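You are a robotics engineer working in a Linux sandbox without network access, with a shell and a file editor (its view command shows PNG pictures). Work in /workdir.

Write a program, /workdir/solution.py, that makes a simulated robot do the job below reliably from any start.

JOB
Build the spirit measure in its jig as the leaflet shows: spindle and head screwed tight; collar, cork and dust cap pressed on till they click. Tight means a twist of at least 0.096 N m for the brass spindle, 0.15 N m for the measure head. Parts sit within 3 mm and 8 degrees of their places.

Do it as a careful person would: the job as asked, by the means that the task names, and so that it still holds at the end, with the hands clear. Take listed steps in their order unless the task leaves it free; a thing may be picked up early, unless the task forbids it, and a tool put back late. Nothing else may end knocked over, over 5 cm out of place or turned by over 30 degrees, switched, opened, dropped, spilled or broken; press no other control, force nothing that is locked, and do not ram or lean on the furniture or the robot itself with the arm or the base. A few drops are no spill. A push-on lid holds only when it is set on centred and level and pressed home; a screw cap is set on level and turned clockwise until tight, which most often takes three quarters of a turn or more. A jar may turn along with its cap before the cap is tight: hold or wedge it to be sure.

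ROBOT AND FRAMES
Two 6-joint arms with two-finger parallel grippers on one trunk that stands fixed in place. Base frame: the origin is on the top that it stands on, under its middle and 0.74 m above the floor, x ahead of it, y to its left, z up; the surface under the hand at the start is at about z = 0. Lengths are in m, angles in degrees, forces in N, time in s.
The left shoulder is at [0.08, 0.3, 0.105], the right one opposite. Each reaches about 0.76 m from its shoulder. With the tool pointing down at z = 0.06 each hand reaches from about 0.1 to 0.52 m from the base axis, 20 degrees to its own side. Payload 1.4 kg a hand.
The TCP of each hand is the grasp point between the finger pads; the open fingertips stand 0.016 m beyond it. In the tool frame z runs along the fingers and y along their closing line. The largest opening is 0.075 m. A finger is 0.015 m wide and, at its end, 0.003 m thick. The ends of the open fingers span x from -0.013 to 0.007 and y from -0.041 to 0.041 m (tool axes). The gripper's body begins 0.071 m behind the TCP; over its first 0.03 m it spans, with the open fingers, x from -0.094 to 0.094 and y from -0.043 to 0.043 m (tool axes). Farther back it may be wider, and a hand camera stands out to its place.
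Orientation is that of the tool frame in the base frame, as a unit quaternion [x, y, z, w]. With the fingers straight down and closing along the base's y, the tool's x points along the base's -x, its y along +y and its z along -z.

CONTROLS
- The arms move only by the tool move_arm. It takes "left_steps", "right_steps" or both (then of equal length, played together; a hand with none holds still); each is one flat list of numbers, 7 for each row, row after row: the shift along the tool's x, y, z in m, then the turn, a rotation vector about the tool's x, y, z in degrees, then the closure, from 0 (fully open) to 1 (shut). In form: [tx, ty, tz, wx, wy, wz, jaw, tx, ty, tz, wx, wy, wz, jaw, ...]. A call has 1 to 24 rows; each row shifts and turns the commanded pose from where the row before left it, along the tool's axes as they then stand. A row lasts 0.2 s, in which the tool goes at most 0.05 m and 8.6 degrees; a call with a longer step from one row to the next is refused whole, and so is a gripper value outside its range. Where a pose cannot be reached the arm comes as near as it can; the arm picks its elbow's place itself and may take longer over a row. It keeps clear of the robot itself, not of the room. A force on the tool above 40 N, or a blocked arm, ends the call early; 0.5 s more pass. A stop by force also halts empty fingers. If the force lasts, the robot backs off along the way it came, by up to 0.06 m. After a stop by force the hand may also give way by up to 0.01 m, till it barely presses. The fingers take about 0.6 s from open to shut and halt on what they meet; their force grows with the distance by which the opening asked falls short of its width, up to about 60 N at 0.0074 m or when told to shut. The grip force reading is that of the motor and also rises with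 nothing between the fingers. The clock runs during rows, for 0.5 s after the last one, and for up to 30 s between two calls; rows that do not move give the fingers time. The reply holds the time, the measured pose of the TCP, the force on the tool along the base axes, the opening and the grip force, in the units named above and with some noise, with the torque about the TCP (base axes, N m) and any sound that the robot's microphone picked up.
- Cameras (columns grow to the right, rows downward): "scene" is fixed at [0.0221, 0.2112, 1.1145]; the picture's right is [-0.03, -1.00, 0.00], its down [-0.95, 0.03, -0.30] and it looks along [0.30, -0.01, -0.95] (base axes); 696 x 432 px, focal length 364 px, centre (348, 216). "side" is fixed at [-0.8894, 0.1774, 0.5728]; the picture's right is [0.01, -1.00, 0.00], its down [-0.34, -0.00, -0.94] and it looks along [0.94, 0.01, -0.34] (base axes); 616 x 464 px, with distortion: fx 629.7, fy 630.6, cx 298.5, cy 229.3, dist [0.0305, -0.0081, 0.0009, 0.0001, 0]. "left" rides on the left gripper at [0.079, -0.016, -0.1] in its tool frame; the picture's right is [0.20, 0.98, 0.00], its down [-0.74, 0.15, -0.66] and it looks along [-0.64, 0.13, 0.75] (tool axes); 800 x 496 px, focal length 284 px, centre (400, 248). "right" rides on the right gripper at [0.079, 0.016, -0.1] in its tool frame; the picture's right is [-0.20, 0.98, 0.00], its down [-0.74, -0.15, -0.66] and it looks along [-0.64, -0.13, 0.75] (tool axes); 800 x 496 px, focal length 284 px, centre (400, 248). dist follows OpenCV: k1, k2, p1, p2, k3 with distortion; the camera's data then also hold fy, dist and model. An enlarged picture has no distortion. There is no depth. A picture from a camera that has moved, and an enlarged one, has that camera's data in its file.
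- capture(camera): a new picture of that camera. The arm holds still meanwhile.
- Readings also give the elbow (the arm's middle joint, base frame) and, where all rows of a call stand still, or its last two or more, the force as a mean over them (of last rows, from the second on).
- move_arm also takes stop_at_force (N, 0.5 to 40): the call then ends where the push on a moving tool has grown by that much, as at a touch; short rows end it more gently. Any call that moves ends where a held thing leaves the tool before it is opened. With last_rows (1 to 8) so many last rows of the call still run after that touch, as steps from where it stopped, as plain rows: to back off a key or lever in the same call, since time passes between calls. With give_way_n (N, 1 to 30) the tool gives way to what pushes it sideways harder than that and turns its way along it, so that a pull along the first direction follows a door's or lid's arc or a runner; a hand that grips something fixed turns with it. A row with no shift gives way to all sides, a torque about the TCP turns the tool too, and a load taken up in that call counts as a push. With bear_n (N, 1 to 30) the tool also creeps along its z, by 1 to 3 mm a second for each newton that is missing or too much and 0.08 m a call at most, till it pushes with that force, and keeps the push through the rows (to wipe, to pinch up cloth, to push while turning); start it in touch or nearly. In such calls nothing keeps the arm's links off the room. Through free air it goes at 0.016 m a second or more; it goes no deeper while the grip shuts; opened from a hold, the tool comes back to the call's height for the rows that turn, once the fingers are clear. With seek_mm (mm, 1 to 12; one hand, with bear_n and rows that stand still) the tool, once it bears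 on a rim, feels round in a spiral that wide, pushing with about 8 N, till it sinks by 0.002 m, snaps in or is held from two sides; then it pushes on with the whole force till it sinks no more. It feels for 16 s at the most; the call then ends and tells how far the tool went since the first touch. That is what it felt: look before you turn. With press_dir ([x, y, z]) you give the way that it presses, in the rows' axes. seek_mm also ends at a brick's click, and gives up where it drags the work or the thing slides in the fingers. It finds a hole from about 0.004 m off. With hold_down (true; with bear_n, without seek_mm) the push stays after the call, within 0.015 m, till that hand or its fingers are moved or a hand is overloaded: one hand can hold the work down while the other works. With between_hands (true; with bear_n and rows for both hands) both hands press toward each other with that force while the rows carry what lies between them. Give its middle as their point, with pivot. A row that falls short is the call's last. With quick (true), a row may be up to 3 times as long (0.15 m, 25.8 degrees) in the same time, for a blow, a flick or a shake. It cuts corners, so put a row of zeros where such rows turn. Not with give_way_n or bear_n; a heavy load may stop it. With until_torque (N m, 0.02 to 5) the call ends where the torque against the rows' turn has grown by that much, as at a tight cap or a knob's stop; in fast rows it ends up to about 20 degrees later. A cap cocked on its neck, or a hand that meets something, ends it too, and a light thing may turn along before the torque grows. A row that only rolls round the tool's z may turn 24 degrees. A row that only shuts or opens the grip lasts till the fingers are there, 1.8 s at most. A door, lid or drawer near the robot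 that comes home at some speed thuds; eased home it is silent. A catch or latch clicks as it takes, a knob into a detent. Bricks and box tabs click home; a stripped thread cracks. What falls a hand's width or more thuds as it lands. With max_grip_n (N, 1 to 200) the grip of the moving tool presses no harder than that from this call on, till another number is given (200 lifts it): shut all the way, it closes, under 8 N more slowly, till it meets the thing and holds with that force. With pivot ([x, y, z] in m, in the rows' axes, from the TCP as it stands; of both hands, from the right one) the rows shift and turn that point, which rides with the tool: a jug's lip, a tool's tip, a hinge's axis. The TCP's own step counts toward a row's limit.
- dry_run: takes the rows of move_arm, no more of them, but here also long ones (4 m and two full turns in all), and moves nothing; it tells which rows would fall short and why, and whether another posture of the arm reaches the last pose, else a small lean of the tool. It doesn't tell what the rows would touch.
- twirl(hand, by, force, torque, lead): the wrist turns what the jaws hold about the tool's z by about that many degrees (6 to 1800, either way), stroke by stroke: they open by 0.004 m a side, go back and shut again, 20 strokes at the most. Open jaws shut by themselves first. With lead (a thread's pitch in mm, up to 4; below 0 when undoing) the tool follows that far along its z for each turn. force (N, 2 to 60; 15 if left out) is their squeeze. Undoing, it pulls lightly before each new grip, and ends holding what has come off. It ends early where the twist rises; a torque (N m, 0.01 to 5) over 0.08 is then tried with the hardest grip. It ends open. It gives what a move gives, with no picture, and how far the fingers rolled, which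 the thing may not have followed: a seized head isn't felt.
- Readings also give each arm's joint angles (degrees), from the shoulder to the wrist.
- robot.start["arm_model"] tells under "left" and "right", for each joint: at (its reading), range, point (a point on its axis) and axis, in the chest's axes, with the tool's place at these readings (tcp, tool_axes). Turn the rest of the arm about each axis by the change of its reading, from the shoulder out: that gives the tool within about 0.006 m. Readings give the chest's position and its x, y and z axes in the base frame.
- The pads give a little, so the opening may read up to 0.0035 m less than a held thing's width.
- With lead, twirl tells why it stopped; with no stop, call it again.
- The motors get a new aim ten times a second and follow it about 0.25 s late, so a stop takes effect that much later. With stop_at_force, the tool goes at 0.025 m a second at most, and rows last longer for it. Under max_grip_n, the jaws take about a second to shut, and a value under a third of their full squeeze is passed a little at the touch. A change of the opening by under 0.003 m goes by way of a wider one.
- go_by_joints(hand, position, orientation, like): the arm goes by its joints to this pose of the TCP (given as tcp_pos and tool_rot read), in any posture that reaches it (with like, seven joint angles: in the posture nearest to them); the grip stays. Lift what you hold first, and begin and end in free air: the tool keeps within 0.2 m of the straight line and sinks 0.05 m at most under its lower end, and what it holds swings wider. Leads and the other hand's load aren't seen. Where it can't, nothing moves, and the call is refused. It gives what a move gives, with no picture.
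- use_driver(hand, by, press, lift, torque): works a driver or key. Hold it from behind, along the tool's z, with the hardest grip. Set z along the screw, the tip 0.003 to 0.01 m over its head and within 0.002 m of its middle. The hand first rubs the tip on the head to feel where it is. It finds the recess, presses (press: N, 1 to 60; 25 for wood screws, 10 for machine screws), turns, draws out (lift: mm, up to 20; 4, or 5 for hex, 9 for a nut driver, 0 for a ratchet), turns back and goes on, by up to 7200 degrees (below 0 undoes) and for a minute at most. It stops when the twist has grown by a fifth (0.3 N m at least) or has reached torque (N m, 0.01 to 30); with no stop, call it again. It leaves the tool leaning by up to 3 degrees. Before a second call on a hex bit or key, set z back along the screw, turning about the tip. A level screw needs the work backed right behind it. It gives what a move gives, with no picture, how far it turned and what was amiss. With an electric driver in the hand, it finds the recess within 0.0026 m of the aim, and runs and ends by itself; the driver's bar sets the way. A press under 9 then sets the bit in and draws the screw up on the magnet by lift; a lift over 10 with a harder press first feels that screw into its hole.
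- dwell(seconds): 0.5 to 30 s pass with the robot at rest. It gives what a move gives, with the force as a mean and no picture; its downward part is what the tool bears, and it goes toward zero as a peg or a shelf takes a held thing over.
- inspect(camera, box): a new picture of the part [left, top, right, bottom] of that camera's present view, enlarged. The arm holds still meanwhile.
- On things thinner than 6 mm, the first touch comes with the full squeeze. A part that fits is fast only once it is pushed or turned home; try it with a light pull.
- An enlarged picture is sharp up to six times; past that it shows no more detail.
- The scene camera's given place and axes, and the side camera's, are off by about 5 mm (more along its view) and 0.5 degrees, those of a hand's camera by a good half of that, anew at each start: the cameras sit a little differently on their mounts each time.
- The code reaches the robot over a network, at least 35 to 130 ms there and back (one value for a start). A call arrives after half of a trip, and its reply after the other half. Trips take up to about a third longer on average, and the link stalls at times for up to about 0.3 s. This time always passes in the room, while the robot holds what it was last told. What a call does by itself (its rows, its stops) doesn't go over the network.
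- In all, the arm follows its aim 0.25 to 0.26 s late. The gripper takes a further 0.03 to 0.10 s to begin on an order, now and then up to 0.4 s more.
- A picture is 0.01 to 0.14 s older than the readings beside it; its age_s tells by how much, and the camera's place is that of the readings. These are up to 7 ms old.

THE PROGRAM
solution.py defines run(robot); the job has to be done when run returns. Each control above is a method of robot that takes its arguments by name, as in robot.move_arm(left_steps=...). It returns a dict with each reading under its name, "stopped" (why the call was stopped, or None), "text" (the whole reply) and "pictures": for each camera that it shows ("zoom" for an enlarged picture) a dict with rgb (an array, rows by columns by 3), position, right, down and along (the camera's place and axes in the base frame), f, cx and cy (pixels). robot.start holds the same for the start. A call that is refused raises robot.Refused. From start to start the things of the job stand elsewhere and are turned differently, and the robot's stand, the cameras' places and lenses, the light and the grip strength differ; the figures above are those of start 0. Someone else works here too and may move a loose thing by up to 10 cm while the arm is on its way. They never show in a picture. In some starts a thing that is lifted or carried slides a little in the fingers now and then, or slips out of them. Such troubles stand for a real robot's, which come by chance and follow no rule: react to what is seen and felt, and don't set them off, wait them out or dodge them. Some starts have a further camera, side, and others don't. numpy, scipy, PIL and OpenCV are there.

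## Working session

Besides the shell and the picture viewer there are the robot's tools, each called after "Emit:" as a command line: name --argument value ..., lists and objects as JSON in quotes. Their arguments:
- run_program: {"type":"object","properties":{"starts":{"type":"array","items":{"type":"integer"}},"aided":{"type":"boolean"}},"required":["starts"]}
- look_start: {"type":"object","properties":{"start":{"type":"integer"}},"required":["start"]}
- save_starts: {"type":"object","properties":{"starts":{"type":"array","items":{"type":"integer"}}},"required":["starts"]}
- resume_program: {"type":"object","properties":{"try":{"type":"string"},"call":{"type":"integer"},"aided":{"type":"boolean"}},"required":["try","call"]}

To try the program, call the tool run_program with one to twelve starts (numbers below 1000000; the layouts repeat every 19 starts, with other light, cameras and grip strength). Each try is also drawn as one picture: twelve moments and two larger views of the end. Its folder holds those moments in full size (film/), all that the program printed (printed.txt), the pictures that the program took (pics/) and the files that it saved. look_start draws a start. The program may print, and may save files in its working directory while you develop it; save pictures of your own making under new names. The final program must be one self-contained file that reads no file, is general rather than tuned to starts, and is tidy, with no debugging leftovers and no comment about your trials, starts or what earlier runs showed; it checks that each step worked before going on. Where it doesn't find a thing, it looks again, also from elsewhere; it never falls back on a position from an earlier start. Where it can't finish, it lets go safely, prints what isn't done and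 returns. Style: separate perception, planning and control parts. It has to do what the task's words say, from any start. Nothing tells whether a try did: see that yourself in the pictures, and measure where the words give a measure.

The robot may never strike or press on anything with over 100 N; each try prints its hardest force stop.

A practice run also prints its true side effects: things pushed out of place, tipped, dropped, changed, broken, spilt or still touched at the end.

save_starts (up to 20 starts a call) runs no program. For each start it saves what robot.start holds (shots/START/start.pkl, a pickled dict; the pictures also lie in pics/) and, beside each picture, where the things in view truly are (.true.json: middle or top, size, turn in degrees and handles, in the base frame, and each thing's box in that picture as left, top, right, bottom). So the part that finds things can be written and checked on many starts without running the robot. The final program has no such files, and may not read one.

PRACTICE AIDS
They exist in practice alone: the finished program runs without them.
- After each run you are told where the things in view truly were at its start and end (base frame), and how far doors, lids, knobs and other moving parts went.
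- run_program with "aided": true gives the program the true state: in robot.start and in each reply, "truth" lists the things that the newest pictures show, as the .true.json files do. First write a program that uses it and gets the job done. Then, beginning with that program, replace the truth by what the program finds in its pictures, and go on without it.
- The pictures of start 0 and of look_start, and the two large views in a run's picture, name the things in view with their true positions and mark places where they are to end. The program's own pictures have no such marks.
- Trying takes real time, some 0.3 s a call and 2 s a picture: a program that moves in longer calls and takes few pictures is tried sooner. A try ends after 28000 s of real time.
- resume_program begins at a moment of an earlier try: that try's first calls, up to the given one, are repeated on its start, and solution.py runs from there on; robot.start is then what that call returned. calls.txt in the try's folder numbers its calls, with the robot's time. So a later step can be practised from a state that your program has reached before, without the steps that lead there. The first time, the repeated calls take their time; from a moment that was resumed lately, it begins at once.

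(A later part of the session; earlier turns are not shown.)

```bash
cd /workdir; cat sol/e_find.py sol/f_jig.py sol/f_parts.py sol/g_calib.py
```

```text
# Colours as log(red / green), log(blue / green) and log brightness, all less the table's: for each
# material one or more rows of three means and three standard deviations.
TABLE_COLOUR = np.array([0.075, -0.15, 5.05])
COLOURS = {
    'table': [(0, 0, 0, .02, .025, .2), (0, 0, -.5, .03, .04, .3)],
    'paper': [(-.02, .09, .2, .02, .025, .18)],
    'blue': [(-.45, .56, -.9, .2, .14, .45)],
    'wood': [(.21, -.19, -.47, .045, .065, .25)],
    'black': [(0, .06, -1.5, .035, .08, .45), (0, .06, -1.1, .03, .07, .45), (-.02, .09, -.45, .025, .05, .35)],
    'steel': [(-.02, .08, -.4, .025, .05, .35)],
    'chrome': [(-.03, .13, -.2, .03, .04, .4), (-.01, .04, -.45, .02, .03, .25)],
    'glass': [(-.125, .09, -.45, .045, .035, .22)],
    'brass': [(.19, -.7, -.68, .06, .26, .33)],
    'yellow': [(.12, -.82, -.53, .04, .3, .37)],
    'copper': [(.47, -.44, -.76, .12, .17, .38)],
    'cork': [(.14, -.14, -.6, .055, .085, .42)],
    'red': [(.97, 0, -.76, .17, .08, .27)],
    'green': [(-.78, -.42, -.68, .15, .07, .25)],
}


def colour_features(view):
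    red, green, blue = (np.log(plane + 6, out=plane) for plane in view.soft(0.7))
    return red - green, blue - green, (red + green + blue) / 3


class Sight:
    """A view with, for each pixel that is not blind, how much it looks like each material."""

    def __init__(self, view, blind):
        self.view, self.seen, self._maps = view, blind == 0, {}
        steps = np.sqrt(sum(slope ** 2 for plane in view.soft(1.0) for slope in gradients(plane, 0.3)))
        self._keep('edge', cv2.dilate(clarity(steps), np.ones((7, 7))))
        self._features = colour_features(view)
        for feature, table in zip(self._features, self._table_colour()):
            feature -= table
        self._table = self._density('table')
        self._keep('table', self._table / (self._table + 6))

    def _keep(self, material, likeness):
        self._maps[material] = cv2.convertScaleAbs(likeness, alpha=255)

    def _table_colour(self):
        samples = np.stack([feature[::4, ::4][self.seen[::4, ::4]] for feature in self._features], 1)
        colour = TABLE_COLOUR
        for width in (.06, .05, .04, .03, .02, .02):
            weights = np.exp(-0.5 * (((samples - colour) / [width, width, .3]) ** 2).sum(1))
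            colour = (weights @ samples + colour) / (weights.sum() + 1)
        return colour

    def _density(self, material):
        total = 0
        for row in np.array(COLOURS[material], np.float32):
            distance = sum(((feature - row[k]) / row[3 + k]) ** 2 for k, feature in enumerate(self._features))
            total += (1 + distance / 12) ** -7.5 / (15.7 * row[3:].prod() * len(COLOURS[material]))
        return total

    def shows(self, point):
        column, row = pixel = self.view.pixels(point)
        return self.view.depths(point) > 0.03 and self.view.shows(pixel) and self.seen[int(row), int(column)]

    def likeness(self, material):
        if material not in self._maps:
            density = self._density(material)
            self._keep(material, density / (density + 0.5 * self._table + 0.1 + 0.003 * density.max()))
        return self._maps[material] / np.float32(255)


def level_grid(half_x, half_y, height, step):
    x, y = np.meshgrid(np.linspace(-half_x, half_x, int(2 * half_x / step) + 1),
                       np.linspace(-half_y, half_y, int(2 * half_y / step) + 1))
    return np.stack([x.ravel(), y.ravel(), np.full(x.size, height)], 1)


def level_border(half_x, half_y, height, step):
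    grid = level_grid(half_x, half_y, height, step)
    return grid[(abs(grid[:, 0]) > half_x - 1e-6) | (abs(grid[:, 1]) > half_y - 1e-6)]


def leaflet_face(across, up):
    """Points of the leaflet's leaning board; across in metres, up as a share of its height."""
    across, up = (a.ravel() for a in np.meshgrid(across, up))
    return np.stack([across, -0.09 + 0.16 * up, 0.26 * up], 1)


# A pattern lists (points, material, weight, level): a point adds weight * (likeness - level).
JIG_PATTERN = [(level_grid(.061, .036, .004, .017), 'blue', 1.0, .5),
               (level_border(.072, .047, .004, .014), 'blue', -0.7, .0),
               (level_border(.08, .055, 0, .02), 'table', 0.7, .6)]
LEAFLET_PATTERN = [(leaflet_face(np.linspace(-.2, .2, 11), np.linspace(.33, .95, 6)), 'paper', 1.0, .3),
                   (leaflet_face(np.linspace(-.2, .06, 8), [.04, .18]), 'paper', 1.0, .3),
                   (leaflet_face([.09, .103, .167, .18], [.06, .13, .2]), 'blue', 2.0, .2),
                   (leaflet_face([-.225, .225], np.linspace(.05, .95, 8)), 'paper', -0.5, .0),
                   (level_grid(.2, 0, 0, .04) + [0, -.107, 0], 'table', 1.5, .6)]
REST_PATTERN = [(np.vstack([level_grid(.072, 0, .01, .006) + [0, side * .011, 0] for side in (-1, 1)]
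                           + [level_grid(0, .027, .004, .006) + [side * .068, 0, 0] for side in (-1, 1)]), 'wood', 1.0, .2),
                (level_border(.085, .04, 0, .012), 'wood', -1.0, .0),
                (level_border(.085, .04, 0, .012), 'table', 0.5, .6)]


def pattern_scores(sight, pattern, places):
    """How well the pattern matches at each (x, y, yaw), as a share of a perfect match."""
    cos, sin = np.cos(places[:, 2:]), np.sin(places[:, 2:])
    scores, perfect = np.zeros(len(places)), 0.0
    for points, material, weight, level in pattern:
        x, y, z = points.T
        perfect += len(points) * max(weight, 0) * (1 - level)
        gain = (sight.likeness(material) - level) * sight.seen * weight
        for k in range(0, len(places), 2000):
            part = slice(k, k + 2000)
            world = np.stack(np.broadcast_arrays(places[part, :1] + cos[part] * x - sin[part] * y,
                                                 places[part, 1:2] + sin[part] * x + cos[part] * y, z), -1)
            scores[part] += sample(gain, sight.view.pixels(world)).sum(1)
    return scores / perfect


def find_pattern(sight, pattern, spots, yaws, step):
    """The best level pose of a pattern near any of the spots, and its score."""
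    if not len(spots):
        return None, 0.0
    places = np.c_[np.repeat(spots[:, :2], len(yaws), 0), np.tile(yaws, len(spots))]
    best = places[np.argmax(pattern_scores(sight, pattern, places))]
    around = np.stack(np.meshgrid(*[np.arange(-2, 3)] * 3), -1).reshape(-1, 3) * [step, step, yaws[1] - yaws[0]]
    for size in (0.5, 0.25, 0.25, 0.12, 0.06):
        places = best + around * size
        scores = pattern_scores(sight, pattern, places)
        best = places[np.argmax(scores)]
    return upright([best[0], best[1], 0], best[2]), scores.max()


def disc(step, around, reach):
    """A grid over a disc of the table."""
    grid = level_grid(reach, reach, 0, step)
    return grid[np.linalg.norm(grid, axis=1) <= reach] + [around[0], around[1], 0]


def spots_showing(sight, material, spots, height, radius):
    """Those spots that have the material within the radius."""
    view, like = sight.view, sight.likeness(material) * sight.seen
    distance = cv2.distanceTransform((like < 0.6).astype(np.uint8), cv2.DIST_L2, 3)
    points = spots + UP * height
    pixels = view.pixels(points)
    keep = view.shows(pixels) & (view.depths(points) > 0.03)
    column, row = pixels[keep].astype(int).T
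    keep[keep] = distance[row, column] <= radius * view.focal / view.depths(points[keep])
    return spots[keep]


def find_jig(sight):
    spots = spots_showing(sight, 'blue', level_grid(0.46, 0.78, 0, 8 * MM) + [0.4, 0, 0], 10 * MM, 8 * MM)
    pose, score = find_pattern(sight, JIG_PATTERN, spots, np.arange(0, 180, 10) * DEG, 8 * MM)
    return pose if score > 0.45 else None


def find_leaflet(sight, jig):
    """The leaflet, which stands off one of the jig's long sides and faces it."""
    found = []
    for away in (jig[:3, 1], -jig[:3, 1]):
        spots = disc(15 * MM, jig[:3, 3] + 0.3 * away, 0.18)
        yaws = np.arctan2(-away[0], away[1]) + np.arange(-25, 26, 5) * DEG
        found.append(find_pattern(sight, LEAFLET_PATTERN, spots, yaws, 15 * MM))
    pose, score = max(found, key=lambda option: option[1])
    return pose if score > 0.3 else None


def find_rest(sight, spots):
    spots = spots_showing(sight, 'wood', spots, 10 * MM, 14 * MM)
    pose, score = find_pattern(sight, REST_PATTERN, spots, np.arange(0, 180, 6) * DEG, 6 * MM)
    return pose if score > 0.25 else None

def fit_jig(view, guess, others, doubt):
    """The jig's pose in a hand camera's view, from a guess that may be off by doubt."""
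    red, _, blue = view.soft(1.0)
    blueness = np.clip(((blue - red) / (blue + red + 8) + 0.05) / 0.3, 0, 1)
    plate = np.vstack([level_border(*Jig.HALF, z, 0.04) for z in (0, Jig.THICKNESS)])
    coarse, scale = 4, view.focal / view.depths(guess[:3, 3])
    pad = int(doubt * scale / coarse) + 1
    small = cv2.resize(blueness, None, fx=1 / coarse, fy=1 / coarse, interpolation=cv2.INTER_AREA)
    stencil = np.zeros_like(small)
    cv2.fillConvexPoly(stencil, cv2.convexHull((view.pixels(apply(guess, plate)) / coarse).astype(np.int32)), 1)
    match = cv2.matchTemplate(np.pad(small - 0.4, pad), stencil, cv2.TM_CCORR)
    shift = (np.array(cv2.minMaxLoc(match)[3]) - pad) * coarse / scale
    spread = np.repeat([doubt / 2, doubt / 0.6], 3)
    fit = fit_outline(view.showing(np.dstack([blueness * 120] * 3)), Jig(near_edges=True), guess, spread, others,
                      reach=doubt / 4, start=shifted(guess, view.pose[:3, :2] @ shift))
    beside_blue = view.gated(cv2.dilate(blueness, np.ones((5, 5))) > 0.6)
    return fit_outline(beside_blue, Jig(), guess, spread, others, reach=2.0 * MM, start=fit.pose)



def fit_fingers(view, opening, tool, spread):
    """The tool's pose from the outline of its fingers. Both fit at once only from about the right distance."""
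    edges, sight = FingerEdges(opening), unit(tool[:3, 3] - view.eye)
    fits = [fit_outline(view, edges, tool, spread, search=10 * MM, start=shifted(tool, sight * farther))
            for farther in np.array([0, -4, 4, -8, 8]) * MM]
    return fit_outline(view, edges, tool, spread, start=max(fits, key=lambda fit: fit.support).pose)


def spread_in(axes, body, spread):
    """The covariance, as a twist of the body, of a spread along and about other axes."""
    turn = np.kron(np.eye(2), body[:3, :3].T @ axes[:3, :3])
    return turn @ covariance_of(spread) @ turn.T


def best_turn(view, shape, pose, others):
    """The pose, turned about its axis so that the cross bar's outline lies on the most edges."""
    outline = Outline(view, shape, pose, others)
    blur = 0.5 * MM * view.focal / view.depths(pose[:3, 3])

    def score(turned):
        pixels, normals, _ = outline.at(turned)
        return clarity(view.edge_strength(pixels[:, None], normals, blur)).sum()
    return max((pose @ frame(rot_z(turn * DEG)) for turn in np.arange(-36, 37, 1.5)), key=score)


def best_fit(view, shape, guess, spread, others, search):
    """The best of a fit that starts at the guess, one that seeks the body around it and one that turns its cross bar."""
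    best = fit_outline(view, shape, guess, spread, others)
    if best.support < 0.7:
        sought = fit_outline(view, shape, guess, spread, others, search=search)
        best = sought if sought.support > best.support + 0.05 else best
    if shape.bar is not None and 0 < best.support < 0.7:
        start = best_turn(view, shape, best.pose, others)
        turned = guess @ frame(rot_z(yaw_of(inverse(guess) @ start)))
        other = fit_outline(view, shape, turned, spread_in(guess, turned, spread), others, start=start)
        best = other if other.support > best.support else best
    return best


def fit_part(view, name, guess, spread, others, search):
    """A part's best fit. The rims of wide parts also fit, less well, at wrong distances, so several are tried."""
    shape = SHAPES[name]
    best = first = best_fit(view, shape, guess, spread, others, search)
    if shape.extent > 15 * MM and 0.15 < first.support < 0.7:
        sight = unit(first.position - view.eye)
        along = np.r_[sight @ guess[:3, :3], 0, 0, 0] * 2.5 * MM
        for farther in np.array([-3, 3, -6, 6]) * MM:
            other = fit_outline(view, shape, guess, spread + np.outer(along, along), others,
                                start=shifted(first.pose, sight * farther))
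            if other.support > max(best.support, first.support + 0.08):
                best = other
    return best


def standing_spread(name, doubt):
    """How far off a part that stands on the table or on the rest may be."""
    turn = 0.1 * DEG if SHAPES[name].bar is None else 6 * DEG
    return np.diag(np.square([doubt, doubt, 2.5 * MM, 0.6 * DEG, 0.6 * DEG, turn]))


def held_spread(name, tool, guess, doubt):
    """How far off a part may be between the fingers, which centre it and leave it free in their plane."""
    spread = spread_in(tool, guess, [doubt, 0.3 * MM, doubt, 0.5 * DEG, doubt / 0.04, 0.7 * DEG])
    if SHAPES[name].bar is not None:
        spread[5, 5] += (3 * DEG) ** 2
    return spread


def fit_held(view, name, tool, held, others, doubt):
    """The pose of a part between the fingers, where it was or farther down if it has slid."""
    guess = tool @ held
    spread = held_spread(name, tool, guess, doubt)
    best = first = fit_part(view, name, guess, spread, others, 4 * doubt)
    sunk = guess[2, 3] - first.position[2] > 1.2 * MM
    if first.support < 0.65 or sunk:
        spread = spread + spread_in(np.eye(4), guess, [0, 0, 6 * MM, 0, 0, 0])
        to_beat = first.support + (-0.02 if sunk else 0.1)
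        for slide in np.array([3, 6, 10, 15]) * MM:
            other = fit_outline(view, SHAPES[name], guess, spread, others, 3 * MM, start=shifted(guess, -UP * slide))
            if other.support > to_beat:
                best, to_beat = other, other.support
    return best


def centred(held, name):
    """A held part's pose once the fingers have drawn its axis into their middle plane."""
    axis = unit(held[:3, 2] * [1, 0, 1])
    turn = twist(np.r_[np.zeros(3), np.cross(held[:3, 2], axis)])
    return frame(turn[:3, :3] @ held[:3, :3], held[:3, 3] * [1, 0, 1])


AROUND = np.array([rot_z(a)[:, 0] for a in np.arange(24) * np.pi / 12])


def part_pattern(name, pose):
    """The pattern of a part that rests in that pose over the origin, with bare table round it."""
    points, materials = SHAPES[name].skin()
    points = apply(pose, points)
    border = points[np.argmax(points @ AROUND.T, 0)] * [1, 1, 0] + AROUND * 7 * MM
    return ([(points[materials == material], material, 1.0, .1) for material in set(materials)]
            + [(points[::2], 'edge', 1.5, .5), (border, materials[0], -1.0, .0), (border, 'table', 1.0, .5)])


def likely_poses(sight, name, resting, spots, count):
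    """The poses on the spots in which a part that rests so matches the view's colours best, with their scores."""
    shape, pattern = SHAPES[name], part_pattern(name, resting)
    for material in (shape.materials[0], 'edge'):
        spots = spots_showing(sight, material, spots, 8 * MM, shape.radius)
    on_table = [(AROUND[::2] * (shape.extent + 20 * MM), 'table', 1.0, .3)]
    spots = spots[pattern_scores(sight, on_table, spots * [1, 1, 0]) > 0]
    turns = 2 * np.pi if abs(resting[2, 2]) < 0.99 else np.pi if shape.bar is not None else DEG
    yaws = np.arange(0, turns, 10 * DEG)
    places = np.c_[np.repeat(spots[:, :2], len(yaws), 0), np.tile(yaws, len(spots))]
    scores, found = pattern_scores(sight, pattern, places), []
    while len(found) < count and len(places) and scores.max() > 0.1:
        best = np.argmax(scores)
        found.append((upright([*places[best, :2], 0], places[best, 2]) @ resting, scores[best]))
        scores[np.linalg.norm(places[:, :2] - places[best, :2], axis=1) < 8 * MM + shape.radius / 2] = 0
    return found


class Sighting:
    """A part at one place of a view, with a merit made of its colours and its outline."""

    def __init__(self, view, name, guess, score):
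        shape = SHAPES[name]
        spread = spread_in(np.eye(4), guess, [5 * MM, 5 * MM, 1 * MM, 0.4 * DEG, 0.4 * DEG, 8 * DEG])
        near = view.around(apply(guess, UP * shape.height / 2), shape.extent + shape.height / 2 + 25 * MM)
        fit = best_fit(near, shape, guess, spread, (), max(4 * MM, shape.radius / 3))
        self.name, self.pose, self.merit = name, fit.pose, score * fit.support
        pixels = view.pixels(apply(fit.pose, shape.skin()[0])).astype(np.float32)
        self._middle, self._hull = tuple(pixels.mean(0).tolist()), cv2.convexHull(pixels)

    def overlaps(self, other):
        return any(cv2.pointPolygonTest(a._hull, b._middle, True) > -2 for a, b in ((self, other), (other, self)))


def find_parts(sight, choices):
    """Shares out the things in a view among the parts. choices lists (name, resting pose, spots)."""
    sightings = [Sighting(sight.view, name, pose, score) for name, resting, spots in choices
                 for pose, score in likely_poses(sight, name, resting, spots, 4)]
    names, things, best = list(dict.fromkeys(choice[0] for choice in choices)), [], {}
    merits = np.zeros((len(names), len(sightings)))
    for sighting in sorted(sightings, key=lambda sighting: -sighting.merit):
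        column = next((k for k, thing in enumerate(things) if thing.overlaps(sighting)), len(things))
        things += [sighting] * (column == len(things))
        cell = names.index(sighting.name), column
        merits[cell] = best.setdefault(cell, sighting).merit
    cells = zip(*linear_sum_assignment(merits ** 2, maximize=True))
    return {best[cell].name: best[cell] for cell in cells if merits[cell] > 0.15}

class Calibration:
    """Where the hands truly are, learned from the pictures that their cameras take of the jig.

    A true joint angle is the motor's plus an offset, a bend under the arm's weight and a play that
    depends on the way the joint last turned. A small twist of the tool and a shift of the whole arm
    take up the rest. The fingertips are taken to be read nearly right in the middle of the arm's range.
    """
    EXPECTED = np.r_[np.zeros(6), np.array([0, .04, .06, .3, .3, 0, -.1, 0, 0, -.08, -.1, -.1]) * DEG, np.zeros(9)]
    SPREAD = np.r_[np.array([1, .8, 1, 3, 3, 4, .01, .04, .06, .35, .3, .01, .12, .03, .03, .1, .12, .12]) * DEG,
                   np.full(3, 0.8 * MM), np.full(3, 0.25 * DEG), np.full(3, 3 * MM)]
    MIDDLE = Chain('left', joints_for('left', tool_pose([0.4, 0.3, 0.12], 0, 0))).jacobian()[:3]
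    JOINT_NOISE = np.array([.08, .04, .04, .12, .12, .15]) * DEG

    def __init__(self):
        self.values = {hand: self.EXPECTED.copy() for hand in SIDES}
        self.jig = self._first_jig = None
        self._sightings = []

    def set_rough_jig(self, pose):
        self.jig = self._first_jig = pose

    def count(self, hand):
        return sum(sighting[0] == hand for sighting in self._sightings)

    def play(self, hand):
        return self.values[hand][12:18]

    def shift(self, hand):
        return self.values[hand][24:] - self.MIDDLE @ self.values[hand][:6]

    def _correction(self, hand, joints, sense):
        values = self.values[hand]
        return values[:6] + values[6:12] * Chain(hand, joints).gravity_torques() + values[12:18] * sense

    def chain(self, hand, joints, sense):
        chain = Chain(hand, joints + self._correction(hand, joints, sense), self.shift(hand))
        chain.tool = chain.tool @ twist(self.values[hand][18:24])
        return chain

    def motor_joints(self, hand, pose, slack=0.0):
        """The motor angles for a true tool pose, or None if the arm cannot take it."""
        true = joints_for(hand, shifted(pose, -self.shift(hand)) @ inverse(twist(self.values[hand][18:24])))
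        if true is None:
            return None
        joints = true - self._correction(hand, true - self.values[hand][:6], 0.0)
        return joints if np.all((joints > LOWEST - slack) & (joints < HIGHEST + slack)) else None

    def learn(self, hand, joints, sense, fit):
        """Takes in a fit of the jig that was made with the arm at these motor angles."""
        seen = inverse(self.chain(hand, joints, sense).tool) @ fit.pose
        self._sightings.append((hand, joints, sense, seen, fit.covariance))
        DATA.append(('sighting', hand, joints, sense, seen, fit.covariance, self._first_jig))
        for tolerance in (np.inf, 100, 30, 30):
            self._improve(tolerance)

    def _improve(self, tolerance):
        """One step toward the likeliest values. Sightings that miss by more than the tolerance count less."""
        hands, size = list(SIDES), len(self.EXPECTED)
        jig_off = np.r_[(self.jig - self._first_jig)[:2, 3], wrap(yaw_of(self.jig) - yaw_of(self._first_jig))]
        weights = np.r_[self.SPREAD, self.SPREAD, 8 * MM, 8 * MM, 1.5 * DEG] ** -2
        information = np.diag(weights)
        pull = -weights * np.concatenate([self.values[hand] - self.EXPECTED for hand in hands] + [jig_off])
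        turn = np.kron(np.eye(2), self.jig[:3, :3])
        for hand, joints, sense, seen, covariance in self._sightings:
            chain = self.chain(hand, joints, sense)
            placed = chain.tool @ seen
            miss = turn @ untwist(inverse(self.jig) @ placed)
            by_joint, axes = chain.jacobian(placed[:3, 3]), chain.tool[:3, :3]
            by_tool = np.block([[axes, np.cross(axes.T, placed[:3, 3] - chain.tool[:3, 3]).T], [0 * axes, axes]])
            slopes, first = np.zeros((6, len(weights))), hands.index(hand) * size
            by_shift = np.eye(6, 3)
            slopes[:, first:first + size] = np.hstack([by_joint - by_shift @ self.MIDDLE, by_joint * chain.gravity_torques(),
                                                       by_joint * sense, by_tool, by_shift])
            slopes[[0, 1, 5], [-3, -2, -1]] = -1
            weight = np.linalg.inv(2 * turn @ covariance @ turn.T + by_joint * self.JOINT_NOISE ** 2 @ by_joint.T
                                   + np.diag(np.repeat([0.15 * MM, 0.05 * DEG], 3) ** 2))
            weight /= 1 + miss @ weight @ miss / tolerance
            information += slopes.T @ weight @ slopes
            pull -= slopes.T @ weight @ miss
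        step = np.linalg.solve(information, pull)
        for k, hand in enumerate(hands):
            self.values[hand] = self.values[hand] + step[k * size:(k + 1) * size]
        self.jig = upright(self.jig[:3, 3] + [step[-3], step[-2], 0], yaw_of(self.jig) + step[-1])
```

```bash
cd /workdir; cat sol/h_plan.py
```

```text
# ======================================================================================
# Planning
# ======================================================================================

def hand_spheres(hand, opening):
    """Spheres (x, y, z, radius) in the tool frame that cover the fingers, the gripper and its camera."""
    spheres = []
    for back in np.array([0, 8, 16, 24, 33, 42, 51, 60, 68, 80]) * MM:
        width, thickness = (np.interp(back, Fingers.BACK, v) for v in (Fingers.WIDTH, Fingers.THICKNESS))
        radius = min(thickness / 2, 8 * MM)
        for x in np.linspace(radius, width - radius, int(width / max(7 * MM, 1.5 * radius)) + 2):
            for y in {radius, thickness - radius}:
                spheres += [(Fingers.EDGE - x, side * (opening / 2 + y), FINGERTIP - radius - back, radius)
                            for side in (-1, 1)]
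    spheres += [(x, y, -.088, .018) for x in np.linspace(-.09, .005, 5) for y in (-.035, 0, .035)]
    spheres += [(-.044, 0, z, .045) for z in (-.12, -.15)] + [(-.044, 0, z, .058) for z in (-.18, -.23)]
    spheres += [(x, -.016 * SIDES[hand], -.103, r) for x, r in ((.08, .02), (.05, .012), (.02, .012))]
    return np.array(spheres)


def load_spheres(shape, pose):
    """Spheres that cover a held part, whose pose is given in the tool frame."""
    around = np.array([rot_z(a)[:, 0] for a in np.arange(8) * np.pi / 4])
    points = [around * (shape.radius - 3 * MM) + UP * 3 * MM, [UP * (shape.height - 3 * MM)]]
    if shape.bar is not None:
        points.append([[x, 0, 3 * MM] for x in np.linspace(-1, 1, 9) * shape.extent])
    points = apply(pose, np.vstack(points))
    return np.c_[points, np.full(len(points), 3 * MM)]


def link_spheres(chain):
    """Spheres that cover the upper arm and the forearm."""
    t = np.linspace(0, 1, 7)[:, None]
    points = np.vstack([chain.points[k] + (chain.points[k + 1] - chain.points[k]) * t for k in (1, 2)])
    return np.c_[points, np.repeat([.045, .06], 7)]


def moved_spheres(pose, spheres):
    return np.c_[apply(pose, spheres[:, :3]), spheres[:, 3]]


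def outside(*excess):
    """The distance from a box-like body, given how far a point is beyond each pair of its faces."""
    excess = np.array(excess)
    return np.linalg.norm(np.maximum(excess, 0), axis=0) + np.minimum(excess.max(0), 0)


def box_distance(points, pose, half_x, half_y, top):
    x, y, z = apply(inverse(pose), points).T
    return outside(abs(x) - half_x, abs(y) - half_y, z - top)


def part_distance(points, shape, pose):
    x, y, z = apply(inverse(pose), points).T
    foot = shape.corners[shape.corners[:, 0] > 0.85 * shape.radius, 1].max()
    stem = shape.corners[shape.corners[:, 1] >= min(foot + 1 * MM, shape.height), 0].max()
    radial = np.hypot(x, y)
    distance = np.minimum(outside(radial - shape.radius, z - foot, -z), outside(radial - stem, z - shape.height, -z))
    if shape.bar is not None:
        distance = np.minimum(distance, box_distance(points, pose, shape.bar[0], shape.bar[1], shape.bar[3]))
    return distance


def mast_distance(points):
    """The distance from the pole that leans backward on the robot's trunk."""
    along, points = rot_y(-25 * DEG)[:, 2], points - UP * 0.1
    return np.linalg.norm(points - np.outer(np.maximum(points @ along, 0), along), axis=1) - 0.025


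def guard_distance(hand, pose):
    """How far a hand keeps from where the robot's own guard halts it, near the arms' bases and the trunk."""
    spheres = [(x, side * y, z, r) for x, y, z, r in ((-2, 36, -3, 53), (1, 56, -49, 50), (-59, 37, -57, 69))
               for side in (-1, 1)] + [(89, -18 * SIDES[hand], -109, 54)]
    x, y, z, radius = moved_spheres(pose, np.array(spheres) * MM).T
    ahead, across = x - arm_base('left')[0], abs(abs(y) - arm_base('left')[1])
    found = [outside(abs(ahead) - .005, across - .071, z - .036), outside(np.hypot(ahead, across) - .019, z - .115),
             outside(np.hypot(x, y) - .009, z - .044)]
    return (np.min(found, 0) - radius).min()


class Room:
    """What stands where, and how far a set of spheres keeps from it."""
    FAR = 0.04
    LEEWAY = 12 * MM
    WALL = 0.47    # from the jig, which is bolted to the bench, toward the leaflet
    RANGE = 0.6    # from the jig to the farthest place of a loose thing

    def __init__(self, calibration):
        self.calibration = calibration
        self.leaflet = self.rest = None
        self.loose = {}
        self.trust = {}         # the merit of the sightings on which the loose parts' poses rest
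        self.built = {}
        self.arms = {}
        self.mishaps = []       # tool poses in which a grasp has failed
        self.mistaken = []      # (name, place) where a closer look did not bear a sighting out

    @property
    def jig(self):
        return self.calibration.jig

    def knows(self, name):
        return name in self.loose and self.trust.get(name, 1.0) > 0.26

    def on_rest(self, points):
        return box_distance(points, self.rest, *REST_HALF, 1) < 0 if self.rest is not None else points[..., 2] > 1

    def shift(self, shift):
        """Corrects the places of all that was seen beside the jig."""
        self.leaflet = shifted(self.leaflet, shift)
        self.rest = None if self.rest is None else shifted(self.rest, shift)
        self.loose = {name: shifted(pose, shift) for name, pose in self.loose.items()}

    def open_spots(self, step):
        """A grid of the places on the table where loose things can be."""
        spots = disc(step, self.jig[:3, 3], self.RANGE)
        return spots[self.distances(np.c_[spots + UP * 5 * MM, np.zeros(len(spots))], ('rest', *self.loose)) > 0]

    def bodies(self, ignore=()):
        """The (shape, pose) of every part that is loose or in the jig."""
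        poses = {**self.loose, **{name: self.jig @ pose for name, pose in self.built.items()}}
        return [(SHAPES[name], pose) for name, pose in poses.items() if name not in ignore]

    def distances(self, spheres, ignore=()):
        """For each sphere its distance from the nearest thing that stands on the table."""
        points = spheres[:, :3]
        found = [outside(np.hypot(points[:, 0], points[:, 1]) - 0.05, points[:, 2] - 0.11), mast_distance(points)]
        found += [box_distance(points, upright(arm_base(hand) * [1, 1, 0]), .04, .105, .01) for hand in SIDES]
        if self.leaflet is not None:
            x, y, z = apply(inverse(self.leaflet), points).T
            found.append(outside(abs(x) - 0.225, (-0.1 - y) * 0.852 + z * 0.524, z - 0.27, y - 0.13))
            backward = self.jig[:3, 1] * np.sign(self.jig[:3, 1] @ self.leaflet[:3, 1])
            found.append(self.WALL - (points - self.jig[:3, 3]) @ backward)
        if self.jig is not None and 'jig' not in ignore:
            found += [box_distance(points, self.jig, *Jig.HALF, Jig.BOLT[2]),
                      box_distance(points, self.jig, *Jig.BLOCK[:2], Jig.TOP)]
        if self.rest is not None and 'rest' not in ignore:
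            found.append(box_distance(points, self.rest, *REST_HALF, REST_HEIGHT))
        low, high = points.min(0) - 0.17, points.max(0) + 0.17
        found += [part_distance(points, shape, pose) for shape, pose in self.bodies(ignore)
                  if np.all((pose[:3, 3] > low) & (pose[:3, 3] < high + 0.05))]
        return np.min(found, 0) - spheres[:, 3]

    def clearance(self, hand, pose, spheres, ignore=(), slack=0.0, leeway=0.0):
        """How far the arm keeps from everything with its tool at the pose; -1 if out of reach.

        slack widens the joints' ranges, and leeway gives up some of the margin round the robot's own body.
        """
        joints = self.calibration.motor_joints(hand, pose, slack)
        if joints is None:
            return -1.0
        shift = self.calibration.shift(hand)
        chain = Chain(hand, joints, shift)
        links, tool = link_spheres(chain), moved_spheres(pose, spheres)
        bulk = tool[tool[:, 3] > 7 * MM]
        found = [self.distances(np.vstack([tool, links[8:]]), ignore).min(), self.FAR,
                 2 * (bulk[:, 2] - bulk[:, 3]).min(), guard_distance(hand, shifted(chain.tool, -shift)) - 6 * MM + leeway,
                 gap(bulk, np.vstack([links[:5], np.r_[chain.points[0] * [1, 1, .4], .05]])) + leeway]
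        found += [gap(np.vstack([bulk, links]), other) - 0.02 for name, other in self.arms.items() if name != hand]
        return min(found)


def gap(some, others):
    """The least distance between two sets of spheres."""
    return (np.linalg.norm(some[:, None, :3] - others[:, :3], axis=2) - some[:, 3:] - others[:, 3]).min()


def stance_of(hand, pose):
    """A tool pose as distance and bearing from the arm's base, height, turn off that bearing, and tilt."""
    x, y, _ = pose[:3, 3] - arm_base(hand)
    heading, tilt = heading_and_tilt(pose)
    bearing = np.arctan2(y, x)
    return np.array([np.hypot(x, y), bearing, pose[2, 3], wrap(heading - bearing), tilt])


def pose_of(hand, stance):
    distance, bearing, height, turn, tilt = stance
    position = arm_base(hand) * [1, 1, 0] + rot_z(bearing)[:, 0] * distance + UP * height
    return tool_pose(position, bearing + turn, tilt)


def stance_path(hand, stances, step=32 * MM, turn=6 * DEG):
    """Poses through the stances in steps that fit into one row each."""
    poses = []
    for a, b in zip(stances, stances[1:]):
        distance, bearing, height, twisting, tilt = b - a
        length = np.linalg.norm([distance, bearing * max(a[0], b[0]), height])
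        count = int(np.ceil(max(length / step, np.hypot(bearing + twisting, tilt) / turn) - 0.02))
        poses += [pose_of(hand, a + (b - a) * k / count) for k in range(1, count + 1)]
    return poses


def straight_path(start, goal, step):
    move = untwist(inverse(start) @ goal)
    count = max(1, int(np.ceil(max(np.linalg.norm(move[:3]) / step, np.linalg.norm(move[3:]) / (5 * DEG)))))
    return [start @ twist(move * k / count) for k in range(1, count + 1)]


def raised(room, hand, stance, height, distance):
    """The nearest stance within reach that is at least that high and at most that far out."""
    for nearer in (0, .03, .06, .1):
        for straighten in (1, .5, 0):
            for more_tilt in np.arange(0, 56, 5) * DEG:
                other = np.array([min(stance[0], distance) - nearer, stance[1], max(stance[2], height),
                                  stance[3] * straighten, stance[4] + more_tilt])
                joints = room.calibration.motor_joints(hand, pose_of(hand, other))
                if joints is not None and joints[3] < 81 * DEG and joints[2] > 34 * DEG:
                    return other
    return stance


def tilted_into_reach(room, hand, pose):
    """The pose, tilted about the fingertips by as little as keeps the wrist off its end."""
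    tip = frame(None, apply(pose, UP * FINGERTIP))
    for axis in (pose[:3, 1], rot_z(stance_of(hand, pose)[1])[:, 1]):
        for more_tilt in np.arange(0, 40, 1.0) * DEG:
            other = tip @ twist(np.r_[0, 0, 0, -axis * more_tilt]) @ inverse(tip) @ pose
            if room.calibration.motor_joints(hand, other) is not None:
                return other
    return pose


class Route:
    """Finds a way through free air for a hand, as low and direct as is safe."""
    DETOURS = ((.1, 9), (.125, 9), (.15, 9), (.1, .3), (.18, 9), (.15, .3), (.21, 9), (.15, .22), (.24, 9), (.21, .3))

    def __init__(self, room, hand, start, goal, spheres):
        self.room, self.hand, self.spheres, self.goal = room, hand, spheres, goal
        self.ends = [stance_of(hand, start), stance_of(hand, goal)]
        self.slack = (3.5 if room.calibration.motor_joints(hand, start) is not None else 7) * DEG
        self.ends = [raised(room, hand, end, 0, 9) if room.calibration.motor_joints(hand, pose_of(hand, end), self.slack) is None
                     else end for end in self.ends]
        self.tight = [(pose[:3, 3], max(room.clearance(hand, pose_of(hand, end), spheres, slack=np.pi), least))
                      for pose, end, least in zip((start, goal), self.ends, (-0.1, -0.03))]

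    def is_free(self, stances, margin):
        """Near its ends a way need not keep more clear of things than the ends themselves do."""
        for pose in stance_path(self.hand, stances, 16 * MM, 3 * DEG):
            wanted = min(margin, *(least - 2 * MM + 15 * margin * np.linalg.norm(pose[:3, 3] - end)
                                   for end, least in self.tight))
            if self.room.clearance(self.hand, pose, self.spheres, slack=self.slack) < wanted:
                return False
        return True

    def detours(self):
        a, b = self.ends
        yield [a, b]
        for height, distance in self.DETOURS:
            via = ((a, 9), (a, distance), (b, distance), (b, 9))
            yield [a, *(raised(self.room, self.hand, stance, height, far) for stance, far in via), b]

    def roam(self, margin):
        """Grows a tree of free legs from each end till the two meet."""
        random, trees, (a, b) = np.random.default_rng(0), [[[end]] for end in self.ends], self.ends
        for _ in range(150):
            stance = a + (b - a) * np.clip(random.uniform(-.6, 1.6), 0, 1) + random.normal(0, [.05, .15, .04, .4, .2])
            stance, met = raised(self.room, self.hand, stance, random.uniform(0.05, 0.25), 9), []
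            for tree in trees:
                branch = min(tree, key=lambda way: np.linalg.norm((way[-1] - stance) * [1, .4, 1, .1, .1]))
                if self.is_free([branch[-1], stance], margin):
                    tree.append(branch + [stance])
                    met.append(tree[-1])
            if len(met) == 2:
                return met[0] + met[1][-2::-1]
        return None

    def poses(self):
        for margin in (20 * MM, 10 * MM, 2 * MM):
            way = next((way for way in self.detours() if self.is_free(way, margin)), None) or self.roam(margin)
            if way:
                return stance_path(self.hand, way) or [self.goal]
        raise Failure(f'the {self.hand} hand has no free way')


def parking_pose(room, hand):
    """A folded pose, turned away from the other arm as far as the room allows."""
    spheres = hand_spheres(hand, FULL_OPENING)
    poses = [pose_of(hand, [distance, SIDES[hand] * bearing * DEG, .13, 0, 0])
             for bearing in (75, 55, 95, 35, 15, -5, -25) for distance in (.2, .15)]
    return max(poses, key=lambda pose: room.clearance(hand, pose, spheres))


def lookout_poses(room, hand):
    """Free poses from which a hand's camera sees the table round its arm."""
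    spheres = hand_spheres(hand, FULL_OPENING)
    poses = [pose_of(hand, [distance, bearing * DEG, .13, 0, tilt * DEG])
             for distance, tilt, way in ((.2, -10, 1), (.42, 10, -1)) for bearing in np.arange(-100, 101, 40) * way]
    return [pose for pose in poses if room.clearance(hand, pose, spheres) > 0.025
            and np.linalg.norm((pose - room.jig)[:2, 3]) < room.RANGE]


def viewing_poses(room, hand, target, ranges):
    """Free poses whose tool points at the target from one of the ranges."""
    spheres, bearing = hand_spheres(hand, FULL_OPENING), stance_of(hand, frame(None, target))[1]
    poses = [tool_pose(target, bearing + turn * DEG, tilt * DEG) @ frame(None, -UP * distance)
             for turn in (0, -25, 25, -50, 50, -75, 75) for tilt in (0, 15, 30, 45, 58) for distance in ranges]
    return [pose for pose in poses if pose[2, 3] > 0.11 and room.clearance(hand, pose, spheres) > 0.035]


def calibration_poses(room, hand, count):
    """Views of the jig from postures that differ as much as they can."""
    poses = viewing_poses(room, hand, room.jig[:3, 3], (.12, .15, .19, .24, .3))
    if not poses:
        return []
    joints = np.array([room.calibration.motor_joints(hand, pose) for pose in poses]) * [1.5, 1, 1, 1, 1, .6]
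    distances = np.array([np.linalg.norm((pose - room.jig)[:3, 3]) for pose in poses])
    chosen = [int(np.argmin(abs(joints[:, 4]) + abs(joints[:, 5]) + 8 * abs(distances - 0.17)))]
    while len(chosen) < min(count, len(poses)):
        novelty = np.linalg.norm(joints[:, None] - joints[chosen], axis=2).min(1)
        chosen.append(int(np.argmax(novelty / (0.1 + distances))))
    return [poses[k] for k in chosen[:1] + sorted(chosen[1:], key=lambda k: joints[k, 5])]
```

```bash
cd /workdir; cat sol/i_carry.py
```

```text
def stack_top(room):
    return max([Jig.TOP] + [pose[2, 3] + SHAPES[name].height for name, pose in room.built.items()])


def grasp_pose(part, heading, tilt, grip):
    """The tool's pose on a standing part, with the pads' lowest corner at the grip's height over its foot.

    The more the tool tilts, the nearer to that corner the pads take the part.
    """
    edge = Fingers.EDGE if tilt >= 0 else Fingers.EDGE - Fingers.WIDTH[0]
    corner = part[:3, 3] + UP * grip - rot_z(heading)[:, 0] * edge * max(0.0, 1 - abs(tilt) / (45 * DEG))
    return tool_pose(corner, heading, tilt) @ frame(None, (-edge, 0, -FINGERTIP))


def usual_width(name):
    return SHAPES[name].width_above(STEPS[name].grip * MM)


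def wide_opening(width):
    """The opening with which the fingers pass a part that wide."""
    return min(width + 18 * MM, FULL_OPENING)


@dataclass
class Grasp:
    """A way to take a part from the table or to put it there; retreat leads from it into free air."""
    hand: str
    part: np.ndarray
    heading: float
    tilt: float
    grip: float
    width: float
    retreat: np.ndarray
    cost: float

    @property
    def pose(self):
        return grasp_pose(self.part, self.heading, self.tilt, self.grip)

    @property
    def hover(self):
        return shifted(self.pose, self.retreat)


def posture_cost(room, hand, pose):
    """Grows as the wrist turns, as the joints near their ends and as the elbow straightens."""
    joints = room.calibration.motor_joints(hand, pose, np.pi)
    near_end = np.maximum(0, 1 - np.minimum(joints - LOWEST, HIGHEST - joints) / (10 * DEG))
    straight = max(0, 2 - joints[2] / (28 * DEG))
    return 0.5 * (joints[4] ** 2 + joints[5] ** 2) + (near_end ** 2).sum() + 2 * straight ** 2


def mishap_cost(room, pose):
    """Grows near the poses in which a grasp has failed."""
    apart = [untwist(inverse(failed) @ pose) / np.repeat([25 * MM, 25 * DEG], 3) for failed in room.mishaps]
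    return sum(1.5 * np.exp(-difference @ difference) for difference in apart)


def plan_grasp(room, hand, name, part, heading, tilt, grip, leeway=0.0):
    """The grasp with that heading, tilt and height of the fingertips, or None if there is no room for it."""
    width = SHAPES[name].width_above(grip)
    pose, spheres = grasp_pose(part, heading, tilt, grip), hand_spheres(hand, wide_opening(width))
    ignore = (name, 'rest') if room.on_rest(part[:3, 3]) else (name,)
    clearance = room.clearance(hand, pose, spheres, ignore, leeway=leeway)
    if clearance < 3 * MM:
        return None
    rise = max(SHAPES[name].height - grip + 18 * MM, 68 * MM - part[2, 3] - grip, 35 * MM)
    for slant in dict.fromkeys((0.0, tilt / 2, tilt)):
        retreat = (UP - rot_z(heading)[:, 0] * np.tan(slant)) * rise
        retreat *= min(1, 0.1 / np.linalg.norm(retreat))
        least = min(room.clearance(hand, shifted(pose, retreat * share), spheres, ignore, leeway=leeway)
                    for share in (.25, .5, 1))
        if least >= 3 * MM:
            tight = max(0, 1 - min(least, clearance) / (20 * MM))
            cost = posture_cost(room, hand, pose) + mishap_cost(room, pose) + 3 * tight ** 2 + slant
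            return Grasp(hand, part, heading, tilt, grip, width, retreat, cost)
    return None


def grasps(room, hand, name, part, tilt, grip, thorough=False):
    """All grasps of a standing part with that tilt and height of the fingertips, best first."""
    bearing = stance_of(hand, part)[1]
    found = (plan_grasp(room, hand, name, part, bearing + turn * DEG, tilt, grip, room.LEEWAY * thorough)
             for turn in range(-90, 91, 5 if thorough else 15))
    return sorted((grasp for grasp in found if grasp), key=lambda grasp: grasp.cost)


@dataclass
class Fitting:
    """The yaw at which a held part goes down the jig's axis, and how far it can be turned from there."""
    yaw: float
    stroke: float
    cost: float


def plan_fitting(room, hand, name, held):
    """The best way to bring a part that is held so into the jig, or None."""
    step, spheres = STEPS[name], hand_spheres(hand, wide_opening(usual_width(name)))

    def cost_at(yaw):
        poses = [upright(room.jig[:3, 3] + UP * height, yaw) @ inverse(held)
                 for height in (stack_top(room) + 14 * MM, step.seat * MM)]
        clearance = min(room.clearance(hand, pose, spheres, ('jig', name, *room.built)) for pose in poses)
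        if clearance < 8 * MM:
            return np.inf
        return posture_cost(room, hand, poses[0]) + 3 * max(0, 1 - clearance / (25 * MM)) ** 2

    ahead = stance_of(hand, room.jig)[1] - heading_and_tilt(inverse(held))[0]
    if step.action == 'screw':
        yaws = ahead + np.arange(-90, 91, 15) * DEG
        costs = [cost_at(yaw) for yaw in yaws]
        options = [Fitting(yaws[j], yaws[j] - yaws[i], max(costs[i:j + 1]) / 4 + 3 / (yaws[j] - yaws[i]) - 1.3)
                   for i in range(len(yaws)) for j in range(i + 4, len(yaws))]
    elif SHAPES[name].bar is not None:
        options = [Fitting(yaw, 0.0, cost_at(yaw)) for yaw in yaw_of(room.jig) + np.array([0, np.pi])]
    else:
        options = [Fitting(yaw, 0.0, cost_at(yaw)) for yaw in ahead + np.arange(-60, 61, 20) * DEG]
    return min((option for option in options if option.cost < np.inf), key=lambda option: option.cost, default=None)


def usual_holds(name, tilt):
    """How a part may sit in the tool frame when it is taken for the jig with that tilt."""
    turns = (0,) if SHAPES[name].bar is None else (0, 45, 90, 135)
    return [inverse(grasp_pose(np.eye(4), turn * DEG, tilt, STEPS[name].grip * MM)) for turn in turns]


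def workable_holds(room, name, hands):
    """(hand, tilt, hold) with which a part can go into the jig; the nearer hand and the best tilts come first."""
    for hand in sorted(hands, key=lambda hand: reach_to(hand, room.jig[:3, 3])):
        for tilt in np.array(STEPS[name].tilts) * DEG:
            held = next((held for held in usual_holds(name, tilt) if plan_fitting(room, hand, name, held)), None)
            if held is not None:
                yield hand, tilt, held


def plan_direct(room, name, part, ways):
    """The best grasp from which the part can go straight into the jig, or None. ways lists (hand, tilt)."""
    options, step = [], STEPS[name]
    for hand, tilt in ways:
        found = grasps(room, hand, name, part, tilt, step.grip * MM)
        for grasp in found[:1] if SHAPES[name].bar is None else found:
            fitting = plan_fitting(room, hand, name, inverse(grasp.pose) @ part)
            if fitting is not None:
                rank = step.tilts.index(round(tilt / DEG))
                options.append((grasp.cost + fitting.cost + 0.4 * rank + 3 * reach_to(hand, room.jig[:3, 3]), grasp))
    return min(options, key=lambda option: option[0], default=(0, None))[1]


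def put_downs(room, name, hand, tilt, grip, dislike):
    """Ways to put a part down near the jig and clear of everything, at the least disliked spots first."""
    spots = disc(0.03, room.jig[:3, 3], 0.3)
    spots = spots[spots[:, 0] > 0.1]
    spots = spots[np.argsort(dislike(spots))]
    margins = room.distances(np.c_[spots + UP * 5 * MM, np.full(len(spots), SHAPES[name].extent)], (name,))
    for margin in (45 * MM, 25 * MM):
        for spot in spots[margins > margin][:25]:
            yield from grasps(room, hand, name, upright(spot), tilt, grip)[:1]


def reach_to(hand, spots):
    return np.linalg.norm((spots - arm_base(hand))[..., :2], axis=-1)


def plan_put_down(room, name, hand, held):
    """A way to put the held part down."""
    tool = inverse(held)
    grip = np.clip(apply(tool, UP * FINGERTIP)[2], 1 * MM, 0.75 * SHAPES[name].height)
    for put in put_downs(room, name, hand, heading_and_tilt(tool)[1], grip, lambda spots: abs(reach_to(hand, spots) - 0.3)):
        return put
    raise Failure(f'there is no place to put the {name} down')


def grip_heights(name, part, tilt):
    """The heights at which the fingertips hold a part well while the hand's camera clears the table."""
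    shape, spheres = SHAPES[name], moved_spheres(grasp_pose(part, 0, tilt, 0), hand_spheres('left', 0))
    lowest = max(STEPS[name].grip * MM, (spheres[:, 3] - spheres[:, 2])[spheres[:, 3] > 7 * MM].max() + 2 * MM)
    return [grip for grip in np.arange(lowest, shape.height - 3.6 * MM, 4 * MM)
            if shape.width_above(grip + 3.3 * MM) > shape.width_above(grip) - 4 * MM]


def relay_grasps(room, name, part, hands, thorough):
    """Grasps of a loose part at any tilt. A thorough search tries all heights, more headings and less margin."""
    tilts = [-10, 0, 10, 20, 30, 40, 46, 52, 58, 63] + [-30, -20, 49, 51, 53, 55, 60, 66, 68, 70, 72] * thorough
    found = []
    for hand in hands:
        for tilt in np.array(tilts) * DEG:
            for grip in grip_heights(name, part, tilt)[:None if thorough else 2]:
                found += grasps(room, hand, name, part, tilt, grip, thorough)[:1]
    return sorted(found, key=lambda grasp: grasp.cost + 2 * grasp.tilt ** 2 + 20 * grasp.grip)


def plan_relay(room, name, take, ways):
    """A way to put the part down, once it is taken so, at a place from which it can go into the jig; or None."""
    def dislike(spots):
        return (abs(reach_to(take.hand, spots) - 0.3 - 0.25 * take.tilt) + 2 * abs(reach_to(ways[0][0], spots) - 0.3)
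                + 0.3 * np.linalg.norm(spots - take.part[:3, 3], axis=1))

    for put in put_downs(room, name, take.hand, take.tilt, take.grip, dislike):
        part = upright(put.part[:3, 3], yaw_of(take.part) + put.heading - take.heading)
        if plan_direct(room, name, part, ways):
            return put
    return None


def plan_transfer(room, name, hands):
    """A grasp of a loose part, and one for putting it down on the way if it cannot go straight into the jig.

    A part that seems to be just too far or too near gets the benefit of the doubt, till the hand sees it close up.
    """
    part, ways = room.loose[name], [way[:2] for way in workable_holds(room, name, hands)]
    best_tilts = list(dict.fromkeys(tilt for _, tilt in ways))[:4 if STEPS[name].action == 'press' else 3]
    ways = [(hand, tilt) for hand, tilt in ways if tilt in best_tilts]
    take = plan_direct(room, name, part, ways)
    if take is not None:
        return take, None
    nearest = min(hands, key=lambda hand: reach_to(hand, part[:3, 3]))
    outward = unit((part[:3, 3] - arm_base(nearest)) * [1, 1, 0]) * np.sign(0.3 - reach_to(nearest, part[:3, 3]))
    for thorough, benefit in ((False, 0), (True, 0), (True, 10 * MM), (True, 22 * MM)) if ways else ():
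        for take in relay_grasps(room, name, shifted(part, outward * benefit), hands, thorough)[:12]:
            put = plan_relay(room, name, take, ways)
            if put is not None:
                return take, put
    raise Failure(f'no hand can bring the {name} to the jig')


def plan_retake(room, name, hands):
    """The hand that can best work on a part in the jig, and how it would hold it."""
    for hand, _, held in workable_holds(room, name, hands):
        return hand, held
    raise Failure(f'no hand can reach the {name} in the jig')
```

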